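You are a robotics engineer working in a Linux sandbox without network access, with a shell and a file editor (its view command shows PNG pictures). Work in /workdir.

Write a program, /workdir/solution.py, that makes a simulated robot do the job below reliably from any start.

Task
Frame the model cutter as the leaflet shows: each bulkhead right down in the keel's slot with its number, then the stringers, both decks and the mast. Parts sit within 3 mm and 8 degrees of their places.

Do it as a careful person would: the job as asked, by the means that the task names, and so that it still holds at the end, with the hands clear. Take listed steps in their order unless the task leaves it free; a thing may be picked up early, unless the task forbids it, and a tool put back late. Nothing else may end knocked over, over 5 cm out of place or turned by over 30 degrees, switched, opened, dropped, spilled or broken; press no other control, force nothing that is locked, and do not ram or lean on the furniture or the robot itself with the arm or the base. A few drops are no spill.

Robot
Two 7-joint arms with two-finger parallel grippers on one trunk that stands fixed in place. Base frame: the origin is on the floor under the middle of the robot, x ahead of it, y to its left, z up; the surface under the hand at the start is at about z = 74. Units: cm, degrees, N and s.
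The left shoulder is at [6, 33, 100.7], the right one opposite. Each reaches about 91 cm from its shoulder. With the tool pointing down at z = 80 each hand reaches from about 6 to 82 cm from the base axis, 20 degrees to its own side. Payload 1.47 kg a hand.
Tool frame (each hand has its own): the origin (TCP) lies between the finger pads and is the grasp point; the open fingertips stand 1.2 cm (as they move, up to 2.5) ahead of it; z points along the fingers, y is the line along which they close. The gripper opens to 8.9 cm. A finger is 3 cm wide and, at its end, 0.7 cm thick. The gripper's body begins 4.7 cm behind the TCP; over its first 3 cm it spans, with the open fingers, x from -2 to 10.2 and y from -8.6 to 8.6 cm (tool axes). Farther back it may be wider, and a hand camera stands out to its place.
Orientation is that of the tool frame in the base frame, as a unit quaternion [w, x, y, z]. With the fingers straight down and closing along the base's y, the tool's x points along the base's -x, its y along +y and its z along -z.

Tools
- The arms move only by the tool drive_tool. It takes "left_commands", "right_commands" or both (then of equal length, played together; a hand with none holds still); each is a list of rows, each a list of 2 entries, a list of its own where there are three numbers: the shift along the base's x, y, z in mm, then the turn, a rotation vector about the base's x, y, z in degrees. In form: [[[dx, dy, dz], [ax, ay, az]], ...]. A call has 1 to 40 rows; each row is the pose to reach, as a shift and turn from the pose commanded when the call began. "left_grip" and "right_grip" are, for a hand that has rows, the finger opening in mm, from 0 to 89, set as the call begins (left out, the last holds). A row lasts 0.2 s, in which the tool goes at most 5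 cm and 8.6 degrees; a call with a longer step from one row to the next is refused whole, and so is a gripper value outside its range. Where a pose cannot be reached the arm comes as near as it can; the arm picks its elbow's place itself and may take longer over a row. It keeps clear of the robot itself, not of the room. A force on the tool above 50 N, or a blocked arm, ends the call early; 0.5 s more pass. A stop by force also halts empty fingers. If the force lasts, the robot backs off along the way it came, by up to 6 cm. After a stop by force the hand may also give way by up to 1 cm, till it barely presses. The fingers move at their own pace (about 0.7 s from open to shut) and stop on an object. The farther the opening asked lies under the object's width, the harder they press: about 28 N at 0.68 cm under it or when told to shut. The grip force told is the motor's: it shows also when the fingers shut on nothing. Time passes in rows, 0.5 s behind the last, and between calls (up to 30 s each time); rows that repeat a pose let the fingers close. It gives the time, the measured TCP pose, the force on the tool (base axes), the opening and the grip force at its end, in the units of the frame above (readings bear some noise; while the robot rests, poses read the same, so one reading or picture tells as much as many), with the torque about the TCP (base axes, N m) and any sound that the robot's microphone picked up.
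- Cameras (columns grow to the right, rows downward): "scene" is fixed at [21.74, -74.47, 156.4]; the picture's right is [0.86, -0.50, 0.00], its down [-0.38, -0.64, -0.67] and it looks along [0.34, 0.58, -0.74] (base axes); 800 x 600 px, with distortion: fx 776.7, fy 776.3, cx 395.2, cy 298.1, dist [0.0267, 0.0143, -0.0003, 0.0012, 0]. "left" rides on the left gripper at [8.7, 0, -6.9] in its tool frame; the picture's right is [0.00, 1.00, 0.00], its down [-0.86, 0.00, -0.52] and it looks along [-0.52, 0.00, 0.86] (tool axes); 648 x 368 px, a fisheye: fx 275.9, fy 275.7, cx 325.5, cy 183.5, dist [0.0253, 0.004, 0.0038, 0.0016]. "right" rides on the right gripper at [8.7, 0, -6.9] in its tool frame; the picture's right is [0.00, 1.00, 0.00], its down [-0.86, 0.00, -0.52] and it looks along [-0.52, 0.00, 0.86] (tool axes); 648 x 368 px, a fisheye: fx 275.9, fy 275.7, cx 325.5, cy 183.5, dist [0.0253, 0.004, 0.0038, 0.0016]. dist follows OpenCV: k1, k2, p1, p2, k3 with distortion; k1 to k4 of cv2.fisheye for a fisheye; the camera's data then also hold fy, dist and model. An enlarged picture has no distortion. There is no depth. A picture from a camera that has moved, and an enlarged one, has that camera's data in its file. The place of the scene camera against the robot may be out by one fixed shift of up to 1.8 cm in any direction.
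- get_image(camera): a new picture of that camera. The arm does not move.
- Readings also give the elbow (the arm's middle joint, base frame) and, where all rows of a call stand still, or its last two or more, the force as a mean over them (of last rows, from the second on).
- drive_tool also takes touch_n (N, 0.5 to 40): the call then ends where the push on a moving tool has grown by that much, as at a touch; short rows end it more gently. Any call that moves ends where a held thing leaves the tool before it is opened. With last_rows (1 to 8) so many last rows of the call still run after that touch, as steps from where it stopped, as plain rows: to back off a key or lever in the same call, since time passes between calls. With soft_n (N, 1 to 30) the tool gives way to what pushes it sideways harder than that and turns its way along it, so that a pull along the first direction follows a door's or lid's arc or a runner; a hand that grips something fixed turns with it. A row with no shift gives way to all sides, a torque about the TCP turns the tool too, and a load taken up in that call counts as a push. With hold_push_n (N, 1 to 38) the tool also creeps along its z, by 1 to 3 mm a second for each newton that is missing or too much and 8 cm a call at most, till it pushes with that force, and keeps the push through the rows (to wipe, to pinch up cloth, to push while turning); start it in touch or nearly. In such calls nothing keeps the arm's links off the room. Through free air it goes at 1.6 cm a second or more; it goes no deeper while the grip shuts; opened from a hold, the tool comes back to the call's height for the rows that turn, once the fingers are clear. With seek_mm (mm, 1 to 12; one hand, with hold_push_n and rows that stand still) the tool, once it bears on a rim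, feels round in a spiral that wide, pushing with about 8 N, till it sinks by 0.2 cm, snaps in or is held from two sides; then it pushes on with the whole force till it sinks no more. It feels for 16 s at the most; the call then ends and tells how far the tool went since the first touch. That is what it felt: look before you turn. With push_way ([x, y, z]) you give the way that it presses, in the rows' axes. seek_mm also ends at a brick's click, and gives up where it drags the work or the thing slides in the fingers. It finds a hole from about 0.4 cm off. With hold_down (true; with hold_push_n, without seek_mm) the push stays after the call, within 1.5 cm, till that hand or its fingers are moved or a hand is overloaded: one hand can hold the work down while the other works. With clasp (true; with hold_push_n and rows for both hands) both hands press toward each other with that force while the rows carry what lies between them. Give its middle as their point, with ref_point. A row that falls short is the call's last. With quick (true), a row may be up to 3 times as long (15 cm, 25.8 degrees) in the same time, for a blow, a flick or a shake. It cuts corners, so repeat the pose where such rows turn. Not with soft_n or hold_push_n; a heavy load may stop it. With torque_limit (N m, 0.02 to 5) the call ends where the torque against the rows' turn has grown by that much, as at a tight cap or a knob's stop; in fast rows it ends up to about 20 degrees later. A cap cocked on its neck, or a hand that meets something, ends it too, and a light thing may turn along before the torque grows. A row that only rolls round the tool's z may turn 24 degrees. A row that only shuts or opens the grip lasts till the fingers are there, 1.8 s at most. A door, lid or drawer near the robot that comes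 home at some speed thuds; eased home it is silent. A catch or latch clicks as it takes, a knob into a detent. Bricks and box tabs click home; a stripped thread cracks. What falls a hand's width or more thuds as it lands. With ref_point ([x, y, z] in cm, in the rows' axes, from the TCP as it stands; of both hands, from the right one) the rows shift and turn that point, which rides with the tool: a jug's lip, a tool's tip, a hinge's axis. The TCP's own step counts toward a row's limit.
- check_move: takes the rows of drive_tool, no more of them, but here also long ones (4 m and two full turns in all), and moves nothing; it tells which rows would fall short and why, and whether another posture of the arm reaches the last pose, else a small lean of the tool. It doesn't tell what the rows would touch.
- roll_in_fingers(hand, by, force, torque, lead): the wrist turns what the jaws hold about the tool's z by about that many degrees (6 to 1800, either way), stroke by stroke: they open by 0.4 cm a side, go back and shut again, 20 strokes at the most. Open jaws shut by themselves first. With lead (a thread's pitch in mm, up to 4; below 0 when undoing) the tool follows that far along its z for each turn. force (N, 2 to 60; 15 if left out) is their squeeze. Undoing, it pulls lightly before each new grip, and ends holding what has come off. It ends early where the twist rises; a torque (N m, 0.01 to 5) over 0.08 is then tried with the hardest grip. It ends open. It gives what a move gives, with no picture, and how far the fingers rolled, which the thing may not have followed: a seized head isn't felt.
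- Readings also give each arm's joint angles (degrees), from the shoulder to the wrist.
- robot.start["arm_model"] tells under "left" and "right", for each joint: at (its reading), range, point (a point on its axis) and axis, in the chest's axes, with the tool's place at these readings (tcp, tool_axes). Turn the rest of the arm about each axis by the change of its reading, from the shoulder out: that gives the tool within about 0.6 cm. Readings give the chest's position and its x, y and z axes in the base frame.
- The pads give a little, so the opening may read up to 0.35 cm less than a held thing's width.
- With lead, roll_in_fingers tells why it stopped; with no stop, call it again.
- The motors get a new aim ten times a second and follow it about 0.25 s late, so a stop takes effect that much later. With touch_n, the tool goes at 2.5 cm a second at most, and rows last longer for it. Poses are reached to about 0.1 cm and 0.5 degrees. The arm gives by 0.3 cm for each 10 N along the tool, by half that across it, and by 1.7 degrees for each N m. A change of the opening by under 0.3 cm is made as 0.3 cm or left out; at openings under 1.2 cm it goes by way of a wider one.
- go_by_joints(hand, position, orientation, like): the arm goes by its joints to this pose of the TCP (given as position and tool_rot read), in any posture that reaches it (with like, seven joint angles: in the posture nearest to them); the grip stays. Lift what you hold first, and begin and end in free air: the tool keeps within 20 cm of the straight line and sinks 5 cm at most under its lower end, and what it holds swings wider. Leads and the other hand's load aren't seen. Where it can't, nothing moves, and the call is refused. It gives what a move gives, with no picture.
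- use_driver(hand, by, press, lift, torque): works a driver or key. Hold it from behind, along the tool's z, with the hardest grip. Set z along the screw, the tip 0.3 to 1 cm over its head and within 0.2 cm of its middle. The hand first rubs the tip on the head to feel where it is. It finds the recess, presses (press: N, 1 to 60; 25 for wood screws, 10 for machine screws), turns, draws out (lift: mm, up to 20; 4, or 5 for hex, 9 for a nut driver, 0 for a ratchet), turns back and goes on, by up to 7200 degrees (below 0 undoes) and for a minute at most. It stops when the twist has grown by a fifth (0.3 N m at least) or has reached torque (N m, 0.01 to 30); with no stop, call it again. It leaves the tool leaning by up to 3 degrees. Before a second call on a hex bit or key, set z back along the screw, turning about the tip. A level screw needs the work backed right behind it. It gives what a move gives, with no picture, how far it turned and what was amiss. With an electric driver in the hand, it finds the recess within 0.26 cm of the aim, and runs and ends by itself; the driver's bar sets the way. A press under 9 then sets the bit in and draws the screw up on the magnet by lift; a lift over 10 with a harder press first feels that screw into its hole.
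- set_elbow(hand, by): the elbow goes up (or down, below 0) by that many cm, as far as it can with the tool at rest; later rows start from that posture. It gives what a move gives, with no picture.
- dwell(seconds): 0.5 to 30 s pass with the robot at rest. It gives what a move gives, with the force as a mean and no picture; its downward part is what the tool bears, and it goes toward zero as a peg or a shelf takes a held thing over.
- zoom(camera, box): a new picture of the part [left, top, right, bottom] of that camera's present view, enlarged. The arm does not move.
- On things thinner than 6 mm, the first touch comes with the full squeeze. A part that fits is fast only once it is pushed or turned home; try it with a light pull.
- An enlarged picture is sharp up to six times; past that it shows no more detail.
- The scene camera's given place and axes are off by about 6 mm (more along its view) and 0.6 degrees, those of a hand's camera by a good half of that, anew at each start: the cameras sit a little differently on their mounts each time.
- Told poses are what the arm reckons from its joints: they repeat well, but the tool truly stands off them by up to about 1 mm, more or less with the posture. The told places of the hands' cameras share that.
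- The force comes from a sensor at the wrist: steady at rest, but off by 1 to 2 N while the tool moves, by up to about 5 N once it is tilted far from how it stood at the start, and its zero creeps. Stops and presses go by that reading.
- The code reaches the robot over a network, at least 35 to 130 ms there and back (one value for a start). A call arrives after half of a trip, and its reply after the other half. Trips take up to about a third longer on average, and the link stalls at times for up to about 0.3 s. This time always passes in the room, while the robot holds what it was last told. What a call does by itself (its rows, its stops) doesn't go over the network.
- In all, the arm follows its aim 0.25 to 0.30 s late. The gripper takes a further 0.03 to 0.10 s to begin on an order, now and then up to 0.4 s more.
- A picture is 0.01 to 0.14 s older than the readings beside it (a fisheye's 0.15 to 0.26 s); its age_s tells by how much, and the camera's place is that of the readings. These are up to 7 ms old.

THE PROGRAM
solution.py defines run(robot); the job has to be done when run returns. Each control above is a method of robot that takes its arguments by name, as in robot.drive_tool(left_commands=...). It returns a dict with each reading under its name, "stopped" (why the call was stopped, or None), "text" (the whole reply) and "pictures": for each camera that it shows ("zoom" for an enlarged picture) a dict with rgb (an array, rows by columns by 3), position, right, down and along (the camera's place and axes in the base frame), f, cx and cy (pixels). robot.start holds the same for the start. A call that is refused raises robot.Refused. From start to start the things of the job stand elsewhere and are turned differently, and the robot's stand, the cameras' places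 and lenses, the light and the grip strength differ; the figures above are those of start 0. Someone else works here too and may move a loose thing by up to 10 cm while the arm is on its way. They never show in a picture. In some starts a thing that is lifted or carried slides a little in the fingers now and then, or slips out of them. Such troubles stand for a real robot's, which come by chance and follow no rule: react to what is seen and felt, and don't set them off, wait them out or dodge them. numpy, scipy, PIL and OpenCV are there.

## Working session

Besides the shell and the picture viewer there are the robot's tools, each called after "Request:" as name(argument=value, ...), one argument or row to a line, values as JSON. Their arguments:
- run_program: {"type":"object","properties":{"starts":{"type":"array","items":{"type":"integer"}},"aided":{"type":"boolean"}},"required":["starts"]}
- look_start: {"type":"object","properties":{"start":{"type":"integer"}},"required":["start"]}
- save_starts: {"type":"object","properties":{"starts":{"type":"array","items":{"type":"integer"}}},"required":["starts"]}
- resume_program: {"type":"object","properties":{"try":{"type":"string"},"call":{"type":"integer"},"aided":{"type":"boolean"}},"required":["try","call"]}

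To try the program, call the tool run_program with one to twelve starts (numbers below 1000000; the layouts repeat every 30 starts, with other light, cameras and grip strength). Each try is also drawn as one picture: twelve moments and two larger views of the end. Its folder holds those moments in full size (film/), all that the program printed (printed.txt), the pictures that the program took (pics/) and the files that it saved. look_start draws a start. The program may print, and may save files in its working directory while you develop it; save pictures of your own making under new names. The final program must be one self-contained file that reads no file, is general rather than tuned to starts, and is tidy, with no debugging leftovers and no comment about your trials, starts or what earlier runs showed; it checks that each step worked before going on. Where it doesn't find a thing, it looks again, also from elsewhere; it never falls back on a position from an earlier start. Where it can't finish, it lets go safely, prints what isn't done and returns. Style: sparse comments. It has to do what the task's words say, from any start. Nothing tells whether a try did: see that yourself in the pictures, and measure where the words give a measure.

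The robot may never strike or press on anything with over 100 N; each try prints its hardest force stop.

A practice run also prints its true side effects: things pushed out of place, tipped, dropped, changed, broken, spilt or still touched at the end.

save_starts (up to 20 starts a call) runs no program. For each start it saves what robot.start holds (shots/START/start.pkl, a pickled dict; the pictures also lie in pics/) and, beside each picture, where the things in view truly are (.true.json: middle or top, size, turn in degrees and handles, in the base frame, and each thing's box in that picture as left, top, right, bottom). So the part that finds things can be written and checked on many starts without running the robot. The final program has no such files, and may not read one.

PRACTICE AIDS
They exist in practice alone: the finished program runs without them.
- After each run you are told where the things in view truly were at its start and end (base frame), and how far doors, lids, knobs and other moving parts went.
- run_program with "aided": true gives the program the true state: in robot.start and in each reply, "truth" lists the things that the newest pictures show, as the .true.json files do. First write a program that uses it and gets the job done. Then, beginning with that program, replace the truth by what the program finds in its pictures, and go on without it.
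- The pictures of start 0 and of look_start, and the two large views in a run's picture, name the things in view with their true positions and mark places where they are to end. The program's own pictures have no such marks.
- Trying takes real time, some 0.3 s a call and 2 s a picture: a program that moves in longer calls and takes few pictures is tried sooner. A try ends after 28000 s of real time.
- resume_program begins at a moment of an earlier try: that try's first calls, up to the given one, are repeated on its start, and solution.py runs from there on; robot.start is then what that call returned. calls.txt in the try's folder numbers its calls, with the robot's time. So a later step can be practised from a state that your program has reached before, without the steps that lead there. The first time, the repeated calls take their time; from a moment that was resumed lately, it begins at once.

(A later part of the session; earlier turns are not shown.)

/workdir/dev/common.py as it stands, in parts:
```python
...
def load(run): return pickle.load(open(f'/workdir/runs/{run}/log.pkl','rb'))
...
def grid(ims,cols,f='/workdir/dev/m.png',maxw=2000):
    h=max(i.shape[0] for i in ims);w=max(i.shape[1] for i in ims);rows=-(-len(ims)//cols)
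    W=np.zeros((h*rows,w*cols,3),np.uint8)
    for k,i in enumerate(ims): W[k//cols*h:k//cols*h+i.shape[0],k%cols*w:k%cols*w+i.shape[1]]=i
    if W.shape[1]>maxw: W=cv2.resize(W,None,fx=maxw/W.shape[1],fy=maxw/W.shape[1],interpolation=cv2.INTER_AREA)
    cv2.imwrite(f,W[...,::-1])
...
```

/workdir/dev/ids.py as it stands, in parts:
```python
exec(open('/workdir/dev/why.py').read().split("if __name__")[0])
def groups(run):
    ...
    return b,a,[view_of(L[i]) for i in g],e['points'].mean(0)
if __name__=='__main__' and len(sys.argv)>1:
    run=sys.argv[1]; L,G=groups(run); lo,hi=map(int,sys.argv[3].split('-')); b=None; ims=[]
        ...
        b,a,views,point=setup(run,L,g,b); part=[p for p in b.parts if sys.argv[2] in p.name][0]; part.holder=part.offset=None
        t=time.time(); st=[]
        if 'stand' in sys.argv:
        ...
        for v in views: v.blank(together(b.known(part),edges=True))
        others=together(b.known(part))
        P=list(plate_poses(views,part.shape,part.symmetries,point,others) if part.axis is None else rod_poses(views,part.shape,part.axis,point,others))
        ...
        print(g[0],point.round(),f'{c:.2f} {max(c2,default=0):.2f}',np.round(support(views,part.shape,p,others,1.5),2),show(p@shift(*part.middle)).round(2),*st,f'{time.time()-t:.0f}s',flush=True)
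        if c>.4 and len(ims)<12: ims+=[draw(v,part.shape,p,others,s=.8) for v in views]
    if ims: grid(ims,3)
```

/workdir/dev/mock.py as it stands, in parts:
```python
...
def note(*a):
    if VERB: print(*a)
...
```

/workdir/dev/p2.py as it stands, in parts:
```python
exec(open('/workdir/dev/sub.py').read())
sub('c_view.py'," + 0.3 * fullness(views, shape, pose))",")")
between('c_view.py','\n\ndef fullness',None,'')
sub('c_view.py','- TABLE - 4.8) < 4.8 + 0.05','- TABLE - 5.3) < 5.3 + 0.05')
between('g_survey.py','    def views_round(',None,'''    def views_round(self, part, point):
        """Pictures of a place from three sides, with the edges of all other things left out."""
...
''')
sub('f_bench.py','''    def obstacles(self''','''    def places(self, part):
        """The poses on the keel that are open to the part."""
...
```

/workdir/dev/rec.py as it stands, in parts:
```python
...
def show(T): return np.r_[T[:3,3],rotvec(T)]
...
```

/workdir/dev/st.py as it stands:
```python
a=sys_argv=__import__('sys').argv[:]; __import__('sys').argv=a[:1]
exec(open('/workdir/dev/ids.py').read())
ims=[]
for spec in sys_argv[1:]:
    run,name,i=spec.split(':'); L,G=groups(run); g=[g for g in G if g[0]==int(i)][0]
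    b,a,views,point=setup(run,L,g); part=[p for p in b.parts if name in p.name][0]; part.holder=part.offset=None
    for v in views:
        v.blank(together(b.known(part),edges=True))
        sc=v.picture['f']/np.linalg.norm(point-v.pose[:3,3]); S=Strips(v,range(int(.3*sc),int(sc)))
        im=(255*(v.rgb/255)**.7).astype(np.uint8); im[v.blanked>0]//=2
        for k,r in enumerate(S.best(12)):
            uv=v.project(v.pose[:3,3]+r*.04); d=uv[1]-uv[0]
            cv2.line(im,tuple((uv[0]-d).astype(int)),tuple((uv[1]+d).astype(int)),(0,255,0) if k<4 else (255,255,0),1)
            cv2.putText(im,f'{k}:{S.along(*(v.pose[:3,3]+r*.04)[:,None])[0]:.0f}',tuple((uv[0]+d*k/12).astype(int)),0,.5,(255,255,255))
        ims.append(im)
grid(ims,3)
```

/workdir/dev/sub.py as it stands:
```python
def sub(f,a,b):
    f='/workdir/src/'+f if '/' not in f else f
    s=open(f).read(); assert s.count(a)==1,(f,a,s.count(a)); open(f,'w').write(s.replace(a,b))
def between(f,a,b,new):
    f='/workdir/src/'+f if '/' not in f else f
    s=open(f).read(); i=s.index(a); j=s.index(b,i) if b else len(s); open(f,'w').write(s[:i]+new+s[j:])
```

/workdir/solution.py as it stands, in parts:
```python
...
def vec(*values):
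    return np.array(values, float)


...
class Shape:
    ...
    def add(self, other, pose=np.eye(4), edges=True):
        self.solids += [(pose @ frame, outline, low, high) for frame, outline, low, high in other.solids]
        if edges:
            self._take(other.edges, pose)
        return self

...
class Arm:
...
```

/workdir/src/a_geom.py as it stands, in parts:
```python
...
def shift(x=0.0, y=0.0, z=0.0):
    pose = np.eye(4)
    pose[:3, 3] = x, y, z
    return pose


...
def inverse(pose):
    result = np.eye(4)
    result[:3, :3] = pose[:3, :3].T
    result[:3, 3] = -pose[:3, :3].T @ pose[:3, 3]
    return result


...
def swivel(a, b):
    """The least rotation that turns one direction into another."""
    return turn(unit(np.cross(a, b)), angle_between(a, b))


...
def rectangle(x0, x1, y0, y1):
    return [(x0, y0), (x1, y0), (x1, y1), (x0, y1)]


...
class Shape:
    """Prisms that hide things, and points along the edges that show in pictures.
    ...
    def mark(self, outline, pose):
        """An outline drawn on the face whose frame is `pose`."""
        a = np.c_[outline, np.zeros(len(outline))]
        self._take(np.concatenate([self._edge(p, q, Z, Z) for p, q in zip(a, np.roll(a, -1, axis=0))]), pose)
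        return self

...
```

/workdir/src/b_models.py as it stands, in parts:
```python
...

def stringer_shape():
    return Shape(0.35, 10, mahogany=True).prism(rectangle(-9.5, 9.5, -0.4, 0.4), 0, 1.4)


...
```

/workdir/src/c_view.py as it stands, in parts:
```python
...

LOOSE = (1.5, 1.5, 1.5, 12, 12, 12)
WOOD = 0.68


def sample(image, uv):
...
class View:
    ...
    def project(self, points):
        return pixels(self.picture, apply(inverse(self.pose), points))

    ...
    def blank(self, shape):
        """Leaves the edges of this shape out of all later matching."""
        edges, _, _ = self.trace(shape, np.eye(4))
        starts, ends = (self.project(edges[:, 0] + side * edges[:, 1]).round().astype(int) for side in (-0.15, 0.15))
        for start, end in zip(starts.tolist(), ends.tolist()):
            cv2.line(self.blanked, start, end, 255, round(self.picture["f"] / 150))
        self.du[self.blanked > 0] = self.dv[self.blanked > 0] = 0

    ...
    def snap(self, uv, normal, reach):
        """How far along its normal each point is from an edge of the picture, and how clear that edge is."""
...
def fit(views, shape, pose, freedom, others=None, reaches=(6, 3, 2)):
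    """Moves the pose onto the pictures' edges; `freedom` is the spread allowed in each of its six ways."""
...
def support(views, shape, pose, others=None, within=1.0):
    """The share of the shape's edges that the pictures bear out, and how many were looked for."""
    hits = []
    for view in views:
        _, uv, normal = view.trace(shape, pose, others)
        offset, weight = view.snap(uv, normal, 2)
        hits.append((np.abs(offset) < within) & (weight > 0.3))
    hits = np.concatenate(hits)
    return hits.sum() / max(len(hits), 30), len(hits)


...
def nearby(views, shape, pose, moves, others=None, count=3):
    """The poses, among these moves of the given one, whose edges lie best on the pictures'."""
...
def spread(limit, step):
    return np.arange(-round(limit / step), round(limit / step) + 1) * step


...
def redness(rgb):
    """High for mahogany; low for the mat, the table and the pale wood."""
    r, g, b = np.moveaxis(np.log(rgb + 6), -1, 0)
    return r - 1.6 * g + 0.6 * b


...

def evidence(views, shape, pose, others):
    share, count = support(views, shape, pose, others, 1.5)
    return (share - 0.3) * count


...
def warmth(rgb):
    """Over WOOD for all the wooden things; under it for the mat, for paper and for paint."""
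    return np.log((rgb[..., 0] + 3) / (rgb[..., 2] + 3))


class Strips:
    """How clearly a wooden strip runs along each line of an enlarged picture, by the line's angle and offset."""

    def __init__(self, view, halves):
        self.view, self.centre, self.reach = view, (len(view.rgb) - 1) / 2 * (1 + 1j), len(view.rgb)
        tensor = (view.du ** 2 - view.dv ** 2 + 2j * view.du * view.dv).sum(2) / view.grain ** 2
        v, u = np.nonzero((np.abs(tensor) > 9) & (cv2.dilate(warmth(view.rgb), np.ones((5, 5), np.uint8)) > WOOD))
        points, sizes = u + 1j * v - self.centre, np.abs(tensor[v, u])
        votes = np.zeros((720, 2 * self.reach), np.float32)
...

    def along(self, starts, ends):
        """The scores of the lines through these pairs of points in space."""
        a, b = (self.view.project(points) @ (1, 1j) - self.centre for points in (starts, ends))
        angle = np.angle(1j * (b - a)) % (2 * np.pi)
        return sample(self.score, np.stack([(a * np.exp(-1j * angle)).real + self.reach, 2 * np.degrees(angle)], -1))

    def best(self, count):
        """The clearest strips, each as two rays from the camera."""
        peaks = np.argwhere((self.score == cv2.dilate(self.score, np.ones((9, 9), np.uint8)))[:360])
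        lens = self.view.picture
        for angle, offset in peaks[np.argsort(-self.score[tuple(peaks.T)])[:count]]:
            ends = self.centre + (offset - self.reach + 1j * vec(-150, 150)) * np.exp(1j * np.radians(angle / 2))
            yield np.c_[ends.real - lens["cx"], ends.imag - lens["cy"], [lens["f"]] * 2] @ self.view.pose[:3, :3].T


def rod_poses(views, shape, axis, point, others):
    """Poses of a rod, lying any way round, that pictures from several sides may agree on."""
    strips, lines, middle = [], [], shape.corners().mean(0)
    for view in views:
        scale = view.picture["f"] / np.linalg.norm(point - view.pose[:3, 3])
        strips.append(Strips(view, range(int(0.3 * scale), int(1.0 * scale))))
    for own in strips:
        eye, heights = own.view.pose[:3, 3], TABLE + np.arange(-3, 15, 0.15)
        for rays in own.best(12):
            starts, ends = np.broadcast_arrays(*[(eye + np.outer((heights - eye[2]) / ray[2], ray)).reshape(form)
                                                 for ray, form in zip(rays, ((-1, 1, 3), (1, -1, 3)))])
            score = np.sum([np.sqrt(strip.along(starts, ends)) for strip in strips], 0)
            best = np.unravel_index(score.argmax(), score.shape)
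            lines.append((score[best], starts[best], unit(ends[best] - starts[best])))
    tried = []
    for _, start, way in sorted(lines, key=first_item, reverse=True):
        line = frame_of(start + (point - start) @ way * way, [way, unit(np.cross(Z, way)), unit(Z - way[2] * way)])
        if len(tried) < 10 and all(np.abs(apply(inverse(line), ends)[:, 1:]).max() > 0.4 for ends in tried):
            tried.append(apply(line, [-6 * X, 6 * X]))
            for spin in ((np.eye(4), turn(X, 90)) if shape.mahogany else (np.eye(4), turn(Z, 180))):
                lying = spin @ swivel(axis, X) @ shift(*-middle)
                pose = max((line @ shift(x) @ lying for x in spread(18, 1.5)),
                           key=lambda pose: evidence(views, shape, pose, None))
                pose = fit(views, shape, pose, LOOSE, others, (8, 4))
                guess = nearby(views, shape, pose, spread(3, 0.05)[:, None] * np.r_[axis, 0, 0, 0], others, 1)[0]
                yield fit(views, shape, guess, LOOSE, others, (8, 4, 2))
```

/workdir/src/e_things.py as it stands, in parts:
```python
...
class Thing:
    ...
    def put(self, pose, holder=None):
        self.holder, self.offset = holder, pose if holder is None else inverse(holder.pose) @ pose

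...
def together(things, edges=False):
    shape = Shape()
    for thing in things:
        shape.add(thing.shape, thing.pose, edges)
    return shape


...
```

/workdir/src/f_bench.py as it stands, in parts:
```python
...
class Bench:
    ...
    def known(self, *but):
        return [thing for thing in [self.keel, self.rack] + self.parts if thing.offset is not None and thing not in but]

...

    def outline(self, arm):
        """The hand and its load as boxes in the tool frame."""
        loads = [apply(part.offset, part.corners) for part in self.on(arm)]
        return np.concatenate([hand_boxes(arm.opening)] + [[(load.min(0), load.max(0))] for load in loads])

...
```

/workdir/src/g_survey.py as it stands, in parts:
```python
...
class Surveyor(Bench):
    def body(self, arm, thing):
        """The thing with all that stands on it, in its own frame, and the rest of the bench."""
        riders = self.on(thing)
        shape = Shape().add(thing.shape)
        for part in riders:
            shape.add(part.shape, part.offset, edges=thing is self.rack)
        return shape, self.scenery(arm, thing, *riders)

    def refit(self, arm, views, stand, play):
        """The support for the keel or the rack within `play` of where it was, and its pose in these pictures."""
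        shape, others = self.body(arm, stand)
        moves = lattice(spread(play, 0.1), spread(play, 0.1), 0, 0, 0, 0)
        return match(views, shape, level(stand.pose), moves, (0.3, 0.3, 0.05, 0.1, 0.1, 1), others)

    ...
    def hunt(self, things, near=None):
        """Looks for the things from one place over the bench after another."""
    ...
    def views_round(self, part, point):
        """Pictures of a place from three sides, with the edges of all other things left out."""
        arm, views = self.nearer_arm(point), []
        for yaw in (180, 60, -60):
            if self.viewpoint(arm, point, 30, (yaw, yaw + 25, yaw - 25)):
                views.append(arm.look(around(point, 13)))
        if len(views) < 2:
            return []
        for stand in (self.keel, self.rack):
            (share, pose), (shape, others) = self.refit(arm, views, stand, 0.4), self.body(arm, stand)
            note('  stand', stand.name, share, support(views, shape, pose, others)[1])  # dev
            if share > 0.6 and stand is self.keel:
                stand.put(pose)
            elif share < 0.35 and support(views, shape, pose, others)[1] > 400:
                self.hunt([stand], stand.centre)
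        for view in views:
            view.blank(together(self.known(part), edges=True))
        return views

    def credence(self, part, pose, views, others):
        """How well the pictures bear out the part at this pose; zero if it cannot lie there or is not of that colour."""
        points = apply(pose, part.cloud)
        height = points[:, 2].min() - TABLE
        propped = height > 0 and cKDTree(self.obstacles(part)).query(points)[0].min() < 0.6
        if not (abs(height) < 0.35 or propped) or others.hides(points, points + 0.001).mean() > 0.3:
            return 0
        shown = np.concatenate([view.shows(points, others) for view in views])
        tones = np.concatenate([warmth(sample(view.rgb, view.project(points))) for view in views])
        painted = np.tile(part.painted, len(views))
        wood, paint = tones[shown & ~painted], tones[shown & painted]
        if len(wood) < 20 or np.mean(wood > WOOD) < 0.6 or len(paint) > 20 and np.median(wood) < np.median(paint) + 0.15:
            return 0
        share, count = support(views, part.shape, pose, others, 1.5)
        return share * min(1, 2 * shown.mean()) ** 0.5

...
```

View /workdir/dev/m.png

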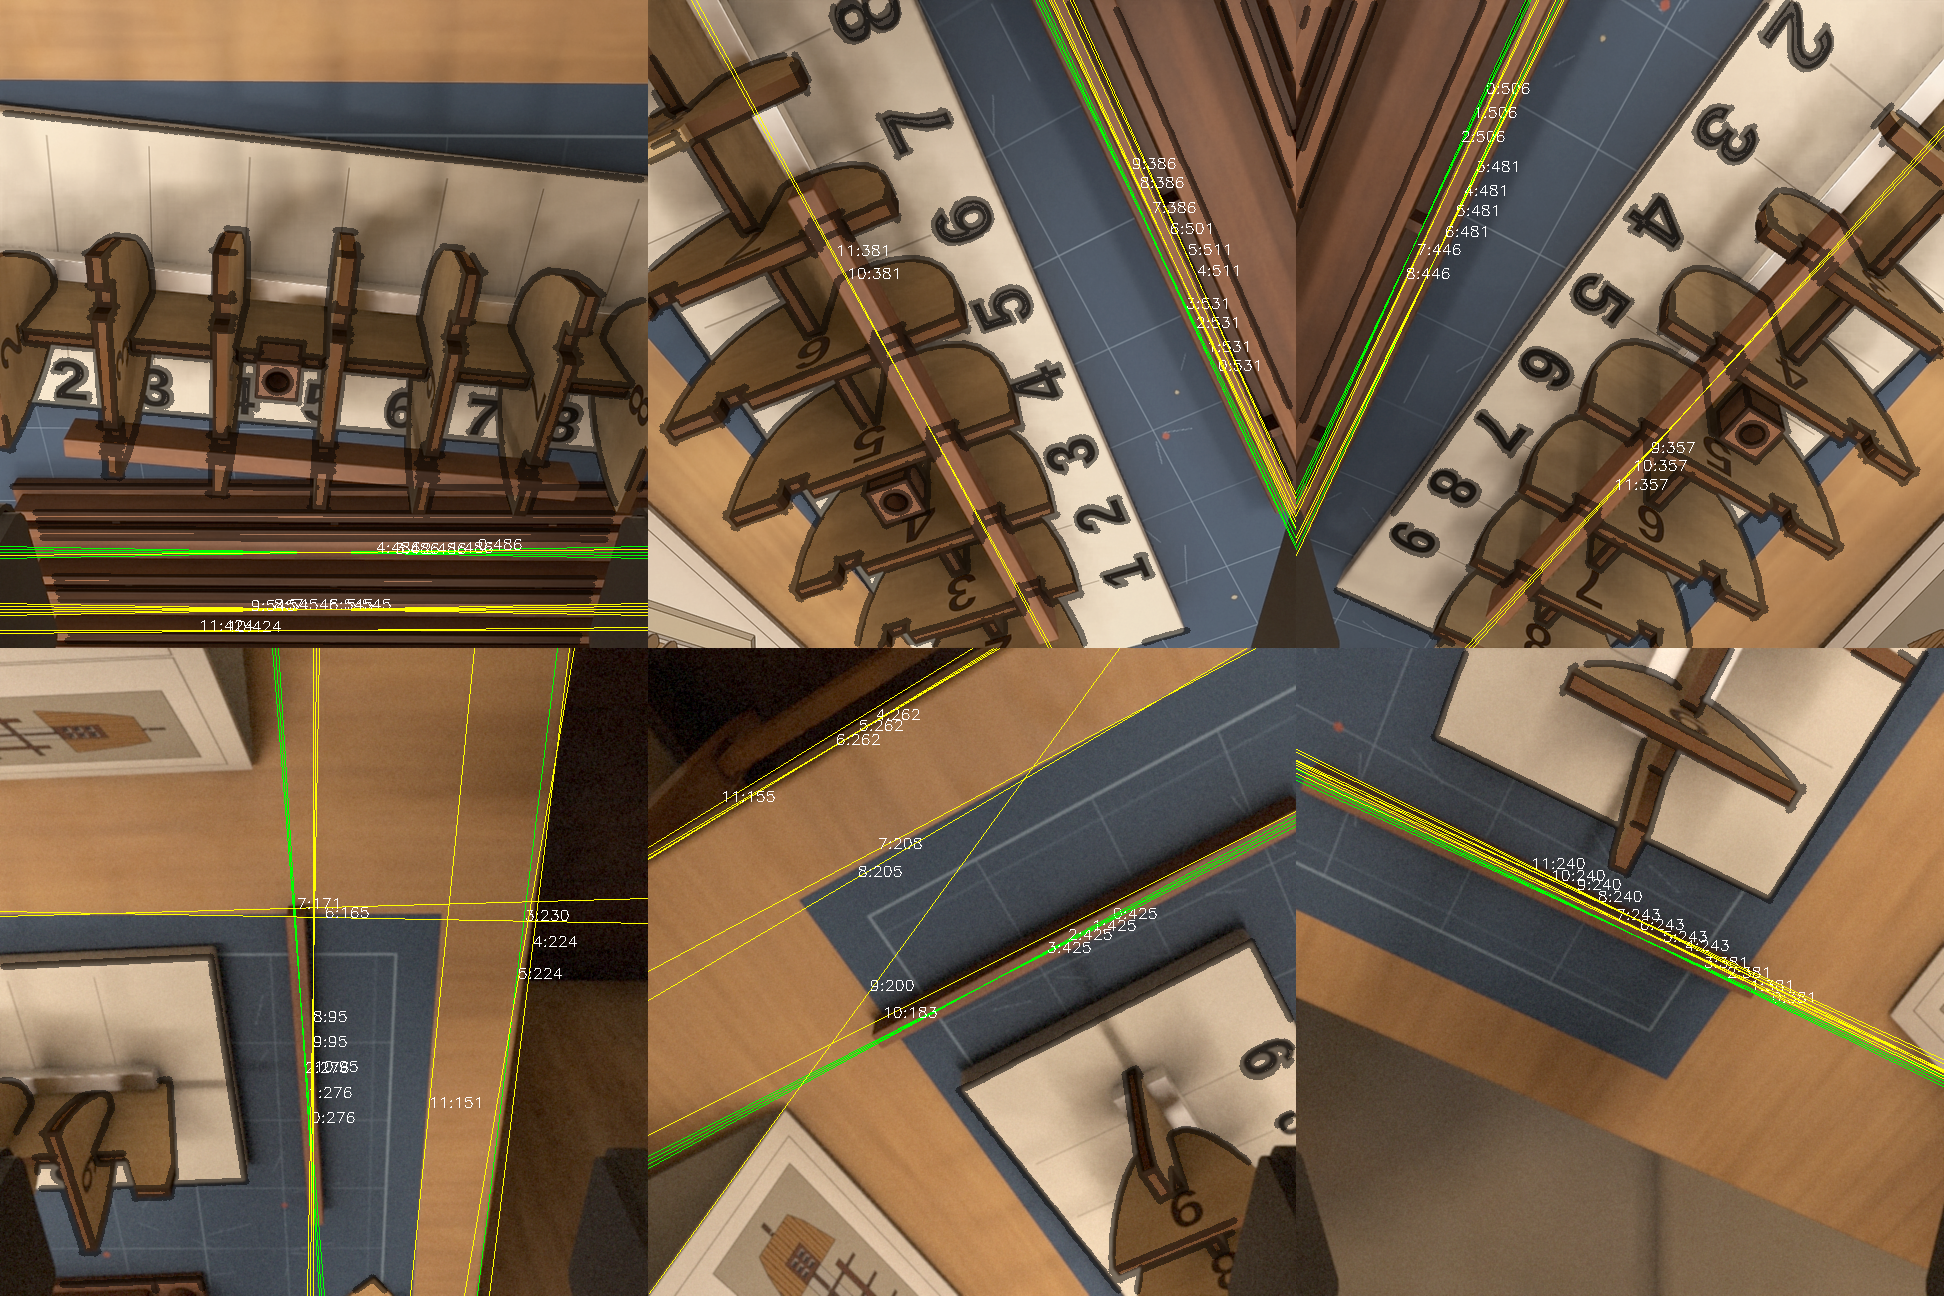

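```bash
cd /workdir && cat > dev/p3.py <<'E'
exec(open('/workdir/dev/sub.py').read())
between('c_view.py','class Strips:','    def along(','''def timber(rgb, mahogany):
    """Where the colour is that of this kind of wood."""
    return (warmth(rgb) > 0.68) & (redness(rgb) > 0.14 if mahogany else redness(rgb) < 0.24)


class Strips:
    """How clearly a strip of wood runs along each line of an enlarged picture, by the line's angle and offset."""

    def __init__(self, view, mahogany, halves):
        self.view, self.centre, self.reach = view, (len(view.rgb) - 1) / 2 * (1 + 1j), len(view.rgb)
        wood = cv2.medianBlur(np.uint8(timber(cv2.blur(view.rgb, (3, 3)), mahogany)), 7)
        tensor = (view.du ** 2 - view.dv ** 2 + 2j * view.du * view.dv).sum(2) / view.grain ** 2
        v, u = np.nonzero((np.abs(tensor) > 9) & (cv2.dilate(wood, np.ones((7, 7), np.uint8)) > 0))
        points, tensor = u + 1j * v - self.centre, tensor[v, u]
        sizes, votes = np.abs(tensor), np.zeros((720, 2 * self.reach), np.float32)
        for k, spin in enumerate(np.exp(-1j * np.radians(np.arange(720) / 2))):
            near = (tensor * spin ** 2).real > 0.96 * sizes
            offsets = np.round((points[near] * spin).real).astype(int) + self.reach
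            votes[k] = np.bincount(offsets, sizes[near] / (sizes[near] + 25), 2 * self.reach)
        self.score = np.max([np.minimum(np.roll(votes, half, 1), np.roll(votes, -half, 1)) for half in halves], 0)
        self.score = cv2.GaussianBlur(self.score, (0, 0), 1)

''')
between('c_view.py','        peaks = np.argwhere(','            ends = self.centre','''        score, lens = self.score[:360].copy(), self.view.picture
        for _ in range(count):
            angle, offset = np.unravel_index(score.argmax(), score.shape)
            score[max(angle - 5, 0):angle + 6, max(offset - 7, 0):offset + 8] = 0
''')
sub('c_view.py','Strips(view, range(','Strips(view, shape.mahogany, range(')
sub('c_view.py','WOOD = 0.68\n','')
sub('c_view.py','"""Over WOOD for all the wooden things; under it for the mat, for paper and for paint."""','"""High for wood; low for the mat, for paper and for paint."""')
between('g_survey.py','        tones = np.conc','        share, count = support(views, part.shape, pose, others, 1.5)','''        colours = np.concatenate([sample(view.rgb, view.project(points)) for view in views])
        painted = np.tile(part.painted, len(views))
        wood, paint = colours[shown & ~painted], colours[shown & painted]
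        if len(wood) < 20 or timber(wood, part.shape.mahogany).mean() < 0.5:
            return 0
        if len(paint) > 20 and np.median(warmth(wood)) < np.median(warmth(paint)) + 0.15:
            return 0
''')
sub('g_survey.py','view.blank(together(self.known(part), edges=True))','view.blank(self.wireframe(part))')
sub('f_bench.py','''    def outline(self''','''    def wireframe(self, *but):
        """The known things with all the edges that they may show."""
        return together(self.known(*but), edges=True).add(rack_seams(), self.rack.pose)

    def outline(self''')
sub('b_models.py','''def stringer_shape''','''def rack_seams():
    """The rack's fainter edges: round its base and along the feet of its rails."""
    shape = Shape(0.3).mark(rectangle(-17.49, 17.49, -6.18, 6.18), shift(z=0.02))
    for row, side in itertools.product((-4.8, 0, 4.8), (-1, 1)):
        shape.mark(rectangle(-17.02, 17.02, row + 0.31 * side, row + 0.92 * side), shift(z=0.76))
    return shape


def stringer_shape''')
E
python dev/p3.py && sed -i 's/together(b.known(part),edges=True)/b.wireframe(part)/; s/Strips(v,range/Strips(v,part.shape.mahogany,range/' dev/ids.py dev/st.py && python dev/st.py 020_start1:first:94 020_start4:first:90
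```

```text
(no output)
```

View /workdir/dev/m.png

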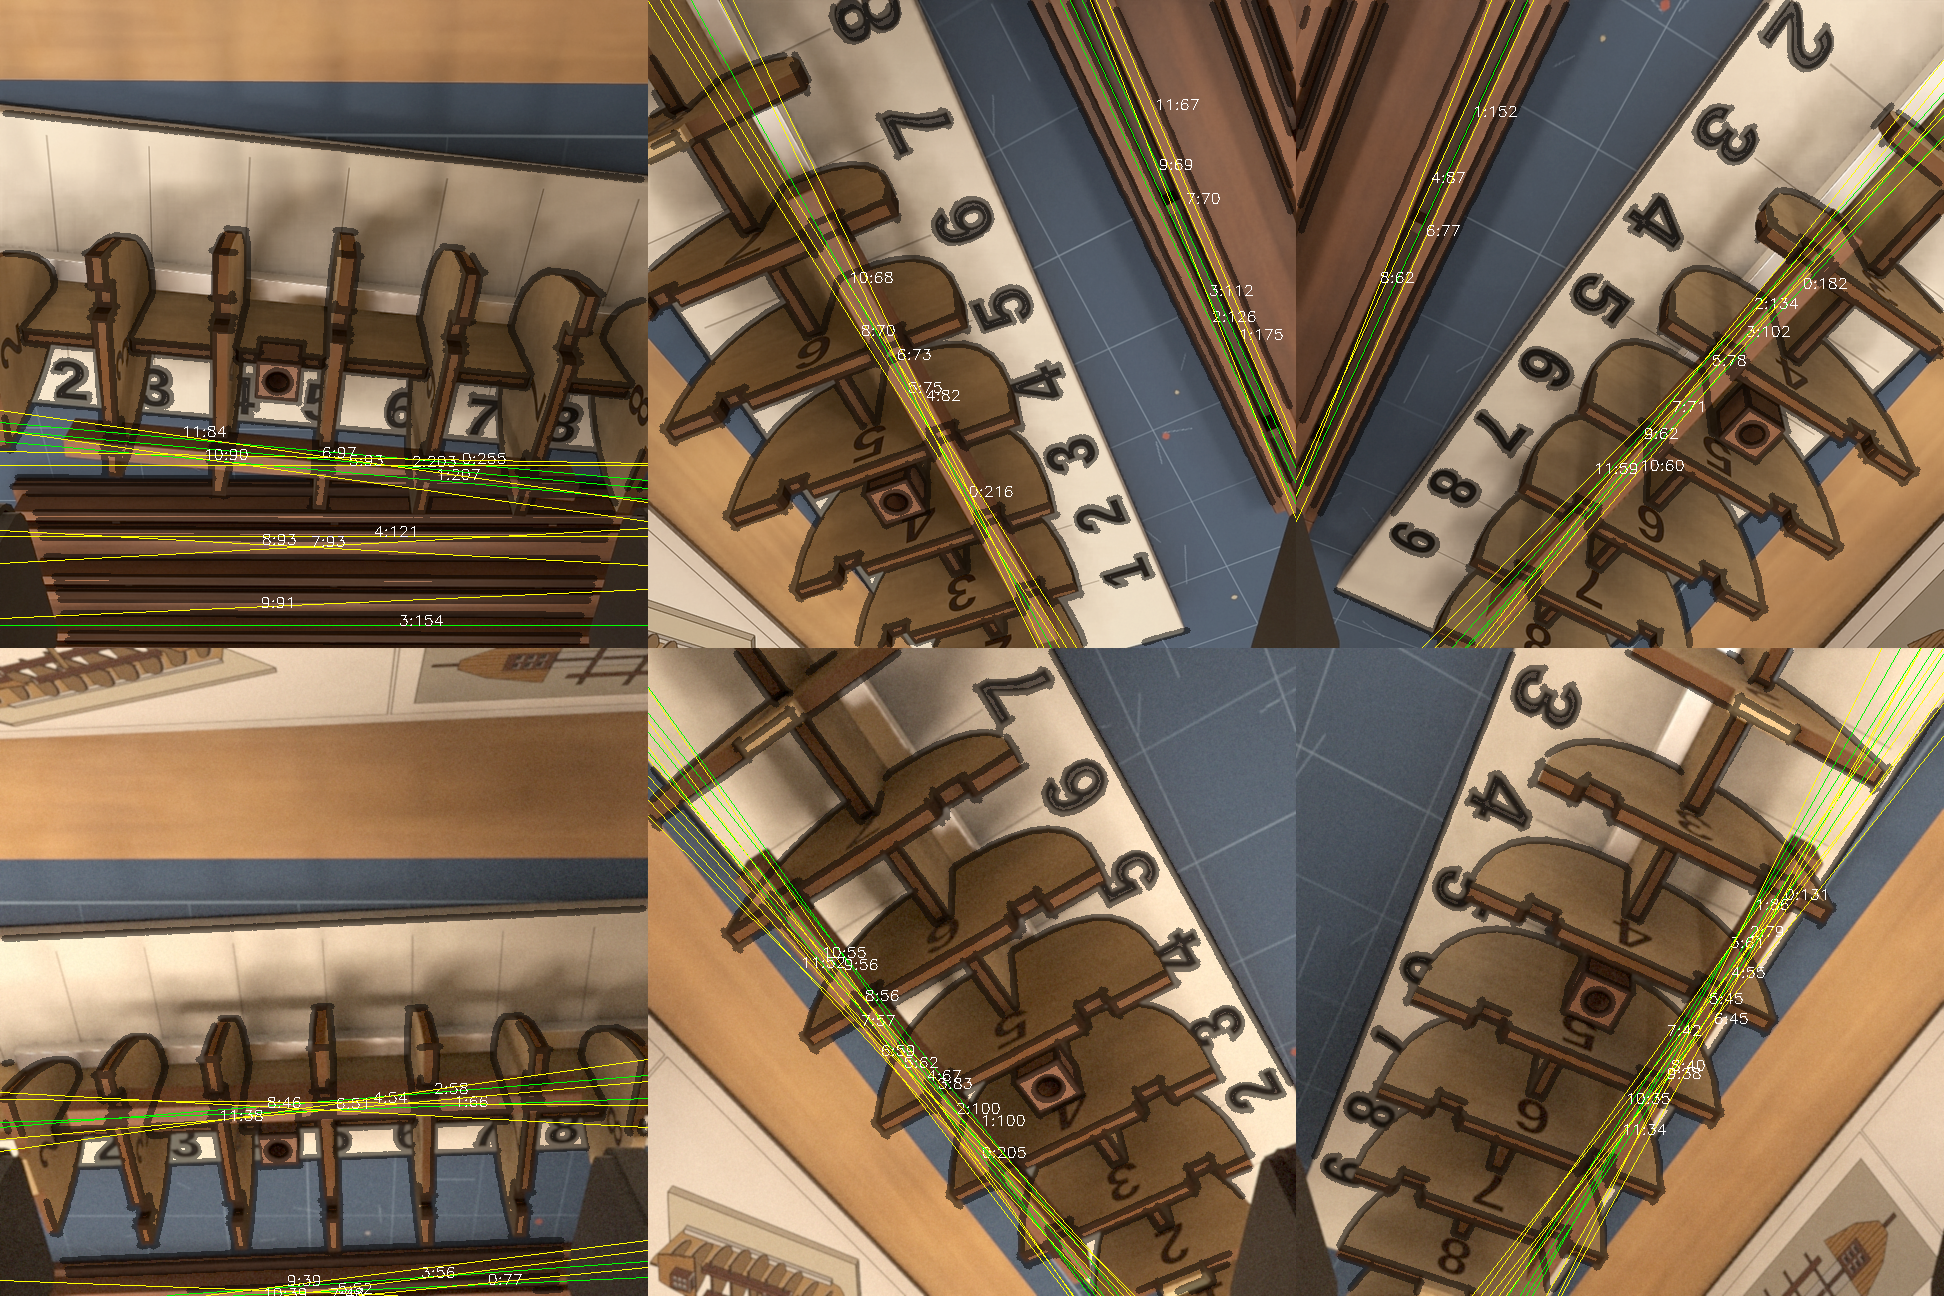

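```bash
cd /workdir && (python dev/ids.py 020_start1 "first stringer" 94-135 > dev/o1.txt 2>&1 &  python dev/ids.py 020_start4 "first stringer" 77-115 > dev/o2.txt 2>&1; wait); cat dev/o1.txt dev/o2.txt
```

```text
94 [ 59. -15.  77.] 0.75 0.39 [  0.75 301.  ] [ 60.    -9.51  83.19   1.04  -1.2  -96.18] 5s
97 [ 50. -17.  77.] 0.66 0.41 [  0.66 201.  ] [ 43.78 -23.65  76.74  59.93  59.88  74.44] 7s
100 [ 58. -18.  77.] 0.59 0.38 [  0.71 193.  ] [ 49.25 -17.5   76.46  72.37  72.44  66.87] 4s
103 [ 55. -13.  76.] 0.72 0.63 [  0.72 267.  ] [ 59.41 -14.95  83.16   0.52   0.48  83.84] 6s
106 [58. -3. 77.] 0.36 0.36 [  0.71 111.  ] [ 49.19 -17.96  76.43  60.54 -61.06 -74.44] 4s
109 [59. 17. 73.] 0.00 0.00 [ 0.88 32.  ] [65.41 35.99 71.15 -7.42  0.89  1.36] 3s
112 [ 73. -18.  77.] 0.00 0.00 [  0.47 417.  ] [ 84.19 -30.52  71.14   7.47 -17.08 100.12] 7s
115 [ 69. -23.  83.] 0.55 0.30 [  0.65 161.  ] [ 58.68 -21.7   83.18   0.9    0.57  83.78] 7s
118 [ 43. -18.  77.] 0.69 0.61 [  0.69 302.  ] [ 43.64 -16.36  77.25  60.95  55.47  80.1 ] 5s
121 [ 34. -18.  80.] 0.76 0.63 [  0.81 217.  ] [ 44.15 -17.65  77.56  77.61 -82.49 -58.33] 5s
124 [ 58. -33.  77.] 0.46 0.43 [  0.6 164. ] [ 49.31 -23.95  77.78  67.33  74.36  63.52] 4s
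127 [ 69. -39.  77.] 0.33 0.22 [  0.43 220.  ] [ 60.5  -44.99  75.43   3.47  -0.36 -16.64] 3s
130 [73. -3. 77.] 0.00 0.00 [  0.51 234.  ] [ 81.37 -14.98  81.45 -18.2    6.41 101.94] 5s
133 [77. -9. 74.] 0.00 0.00 [  0.28 271.  ] [ 82.82 -20.22  82.92 -12.24  10.73 102.16] 5s
77 [ 62. -43.  77.] 0.40 0.00 [  0.4 319. ] [  47.73  -41.93   74.97    2.09 -122.76 -129.66] 4s
80 [ 57. -42.  75.] 0.00 0.00 [  0.3 147. ] [  76.27  -40.89   75.4     6.43   10.64 -175.79] 6s
90 [ 60. -16.  77.] 0.19 0.00 [  0.27 183.  ] [ 60.53 -29.68  83.96  67.34 -64.96 -68.77] 6s
93 [72. -9. 74.] 0.00 0.00 [ 0.31 58.  ] [ 58.95  -4.91  91.21  40.91  45.21 -75.29] 5s
95 [ 58. -18.  77.] 0.19 0.11 [  0.33 113.  ] [ 59.02  -2.9   83.4   65.72 -63.17 -69.94] 7s
98 [ 68. -21.  82.] 0.07 0.05 [ 0.34 32.  ] [ 58.4   -3.9   82.82  -3.49   0.23 -86.4 ] 5s
101 [ 73. -18.  77.] 0.00 0.00 [  0.42 405.  ] [ 77.5  -33.35  70.19   1.46  19.03 -79.78] 4s
104 [58. -3. 77.] 0.52 0.35 [  0.76 165.  ] [ 59.99 -16.54  83.09   0.66  -0.62 -87.29] 4s
107 [68. -6. 82.] 0.22 0.20 [  0.42 108.  ] [ 59.79 -18.7   84.19  -1.27  -0.76  92.46] 4s
110 [ 58. -33.  77.] 0.20 0.17 [ 0.52 50.  ] [ 60.17 -14.91  83.65   5.7   -4.62 -87.1 ] 4s
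113 [ 57. -47.  74.] 0.00 0.00 [  0.2 202. ] [ 38.74 -52.34  72.74   2.34 -15.88 178.13] 4s
```

```bash
cd /workdir && cat > dev/p4.py <<'E'
exec(open('/workdir/dev/sub.py').read())
sub('c_view.py','''        offset, weight = view.snap(uv, normal, 2)
        hits''','''        offset, weight = view.snap(uv, normal, max(within, 2))
        hits''')
sub('c_view.py','''def evidence(views, shape, pose, others):
    share, count = support(views, shape, pose, others, 1.5)''','''def evidence(views, shape, pose, others, within=1.5):
    share, count = support(views, shape, pose, others, within)''')
between('c_view.py','''                lying = spin @''',None,'''                pose = line @ spin @ swivel(axis, X) @ shift(*-middle)
                for within in (5, 1.5):
                    pose = max((pose @ shift(*x * axis) for x in spread(15, 1.5)),
                               key=lambda pose: evidence(views, shape, pose, None, within))
                    pose = fit(views, shape, pose, LOOSE * (1 - np.r_[axis, 0, 0, 0]), others, (8, 4))
                pose = nearby(views, shape, pose, spread(2.5, 0.05)[:, None] * np.r_[axis, 0, 0, 0], others, 1)[0]
                yield fit(views, shape, pose, LOOSE, others, (6, 3, 2))
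''')
sub('c_view.py','LOOSE = (1.5, 1.5, 1.5, 12, 12, 12)','LOOSE = vec(1.5, 1.5, 1.5, 12, 12, 12)')
between('g_survey.py','            (share, pose), (shape, others) = self.refit','        for view in views:\n            view.blank','''            (share, pose), (shape, others) = self.refit(arm, views, stand, 0.4), self.body(arm, stand)
            note('  stand', stand.name, share, support(views, shape, pose, others)[1], show(inverse(stand.pose) @ pose))  # dev
            if support(views, shape, pose, others)[1] > 400:
                if share > 0.6:
                    stand.put(pose)
                elif share < 0.35:
                    self.hunt([stand], stand.centre)
''')
s=open('/workdir/dev/ids.py').read()
a=s.index("        t=time.time(); st=[]"); b=s.index("        others=together")
s=s[:a]+"        t=time.time(); st=[]; views=replay(b,part,views,point)\n"+s[b:]
s=s.replace("if __name__","""def replay(b,part,views,point):
    it=iter(views); n=iter(range(9)); b.viewpoint=lambda *a: next(n)<len(views); Arm.look=lambda s,p=None: next(it); b.hunt=lambda *a: print('HUNT')
    return b.views_round(part,point)
if __name__""",1) if False else s.replace("if __name__=='__main__' and len(sys.argv)>1","""def replay(b,part,views,point):
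    it=iter(views); n=iter(range(9)); b.viewpoint=lambda *a: next(n)<len(views); Arm.look=lambda s,p=None: next(it); b.hunt=lambda *a: print('HUNT')
    return b.views_round(part,point)
if len(sys.argv)>1""")
open('/workdir/dev/ids.py','w').write(s)
E
python dev/p4.py; cat > dev/tm.py <<'E'
exec(open('/workdir/dev/common.py').read())
ims=[]
for spec in sys.argv[1:]:
    run,i=spec.split(':'); rgb=load(run)[int(i)]['pic']['rgb'].astype(np.float32); b=cv2.blur(rgb,(3,3))
    r=redness(b); w=warmth(b)
    ims+=[(255*(rgb/255)**.6).astype(np.uint8),cv2.applyColorMap(np.uint8(np.clip(r/.4,0,1)*255),cv2.COLORMAP_JET)[...,::-1],cv2.applyColorMap(np.uint8(np.clip(w/1.36,0,1)*255),cv2.COLORMAP_JET)[...,::-1]]
grid(ims,6)
E
python dev/tm.py 020_start4:77 020_start4:78 020_start4:90 020_start4:91 020_start3:115 020_start3:113; (python dev/ids.py 020_start1 "first stringer" 94-125 > dev/o1.txt 2>&1 &  python dev/ids.py 020_start4 "first stringer" 77-110 > dev/o2.txt 2>&1; wait); cat dev/o1.txt dev/o2.txt;python dev/tm.py 020_start4:77 020_start4:78 020_start4:90 020_start4:91 020_start3:115 020_start3:113
```

```text
94 [ 59. -15.  77.] 0.91 0.38 [  0.91 429.  ] [ 59.37 -15.29  83.19  -1.11  -0.91  83.82] 12s
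97 [ 50. -17.  77.] 0.37 0.32 [  0.37 380.  ] [ 43.55 -17.    77.58  50.59  53.52  75.78] 9s
100 [ 58. -18.  77.] 0.83 0.51 [  0.83 299.  ] [ 59.61 -13.2   83.18   1.11  -1.3  -96.16] 7s
103 [ 55. -13.  76.] 0.79 0.42 [  0.79 262.  ] [ 59.41 -14.95  83.16  -0.08  -0.06  83.78] 7s
106 [58. -3. 77.] 0.59 0.46 [  0.83 148.  ] [ 59.19 -16.66  83.17  -1.67  -1.34  83.93] 7s
109 [59. 17. 73.] 0.00 0.00 [ 0.88 33.  ] [54.85 35.95 71.16 -7.88 -0.42 -0.41] 5s
112 [ 73. -18.  77.] 0.00 0.00 [  0.51 418.  ] [ 84.14 -30.43  71.32   5.45 -20.1   99.82] 7s
115 [ 69. -23.  83.] 0.57 0.51 [  0.68 168.  ] [ 58.69 -21.55  83.18   0.8    0.71  83.82] 6s
118 [ 43. -18.  77.] 0.82 0.51 [  0.85 299.  ] [ 43.82 -14.02  76.77  61.12  60.69  74.18] 6s
121 [ 34. -18.  80.] 0.68 0.64 [  0.79 261.  ] [ 44.17 -16.23  77.28  64.36 -66.56 -70.81] 10s
124 [ 58. -33.  77.] 0.43 0.38 [  0.61 144.  ] [ 49.6  -24.93  82.03  71.69 -71.5  -68.89] 6s
77 [ 62. -43.  77.] 0.77 0.00 [  0.77 536.  ] [ 57.23 -41.89  74.63   3.01   0.1    1.97] 11s
80 [ 57. -42.  75.] 0.86 0.00 [  0.86 606.  ] [  57.24  -41.92   74.63   -0.05   -1.77 -178.  ] 8s
90 [ 60. -16.  77.] 0.72 0.32 [  0.72 427.  ] [ 59.94 -16.51  83.09   0.77  -0.93 -87.51] 8s
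93 [72. -9. 74.] 0.34 0.00 [ 0.39 84.  ] [ 59.88 -11.82  83.19  42.72  42.07 -76.75] 5s
95 [ 58. -18.  77.] 0.48 0.37 [  0.48 400.  ] [ 59.62 -16.52  83.45  65.79 -63.26 -69.95] 7s
98 [ 68. -21.  82.] 0.56 0.53 [  0.57 237.  ] [ 60.03 -18.58  83.12   0.09  -0.46 -87.47] 6s
101 [ 73. -18.  77.] 0.00 0.00 [  0.44 467.  ] [ 77.3  -31.97  70.35  -0.48  20.33 -80.7 ] 7s
104 [58. -3. 77.] 0.52 0.17 [  0.76 162.  ] [ 59.99 -16.54  83.09  -0.54  -0.69  92.72] 8s
107 [68. -6. 82.] 0.50 0.14 [  0.73 180.  ] [ 59.95 -16.53  83.18  -0.03  -0.77 -87.55] 9s
110 [ 58. -33.  77.] 0.19 0.12 [  0.34 140.  ] [ 59.79 -17.41  83.96  79.45  83.19  62.31] 9s
```

View /workdir/dev/m.png

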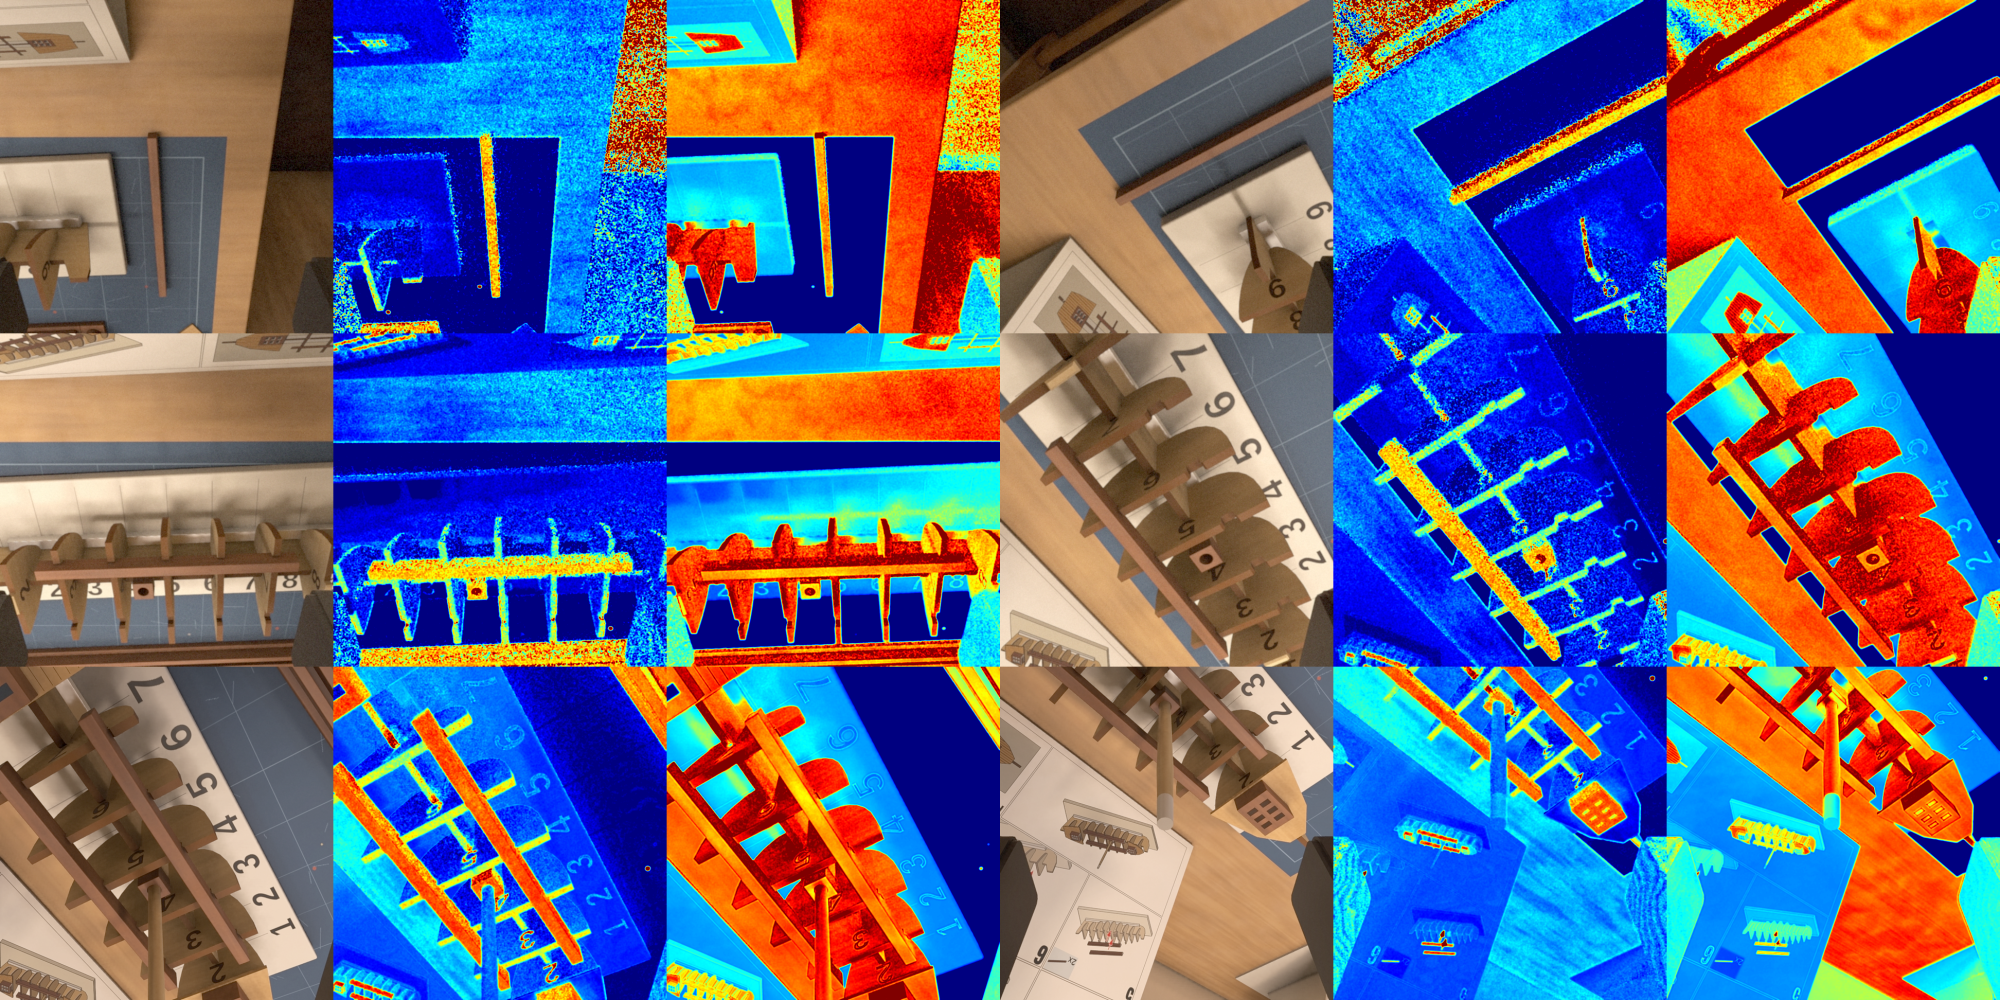

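```bash
cd /workdir && sed -i 's/ims+=\[draw(v,part.shape,p,others,s=.8) for v in views\]/ims+=[draw(v,part.shape,p,others,s=1,im=np.uint8(255*(v.rgb\/255)**.7*np.where(v.blanked>0,.5,1)[...,None])) for v in views]/' dev/ids.py && python dev/ids.py 020_start1 "first stringer" 118-118
```

```text
118 [ 43. -18.  77.] 0.82 0.51 [  0.85 299.  ] [ 43.82 -14.02  76.77  61.12  60.69  74.18] 10s
```

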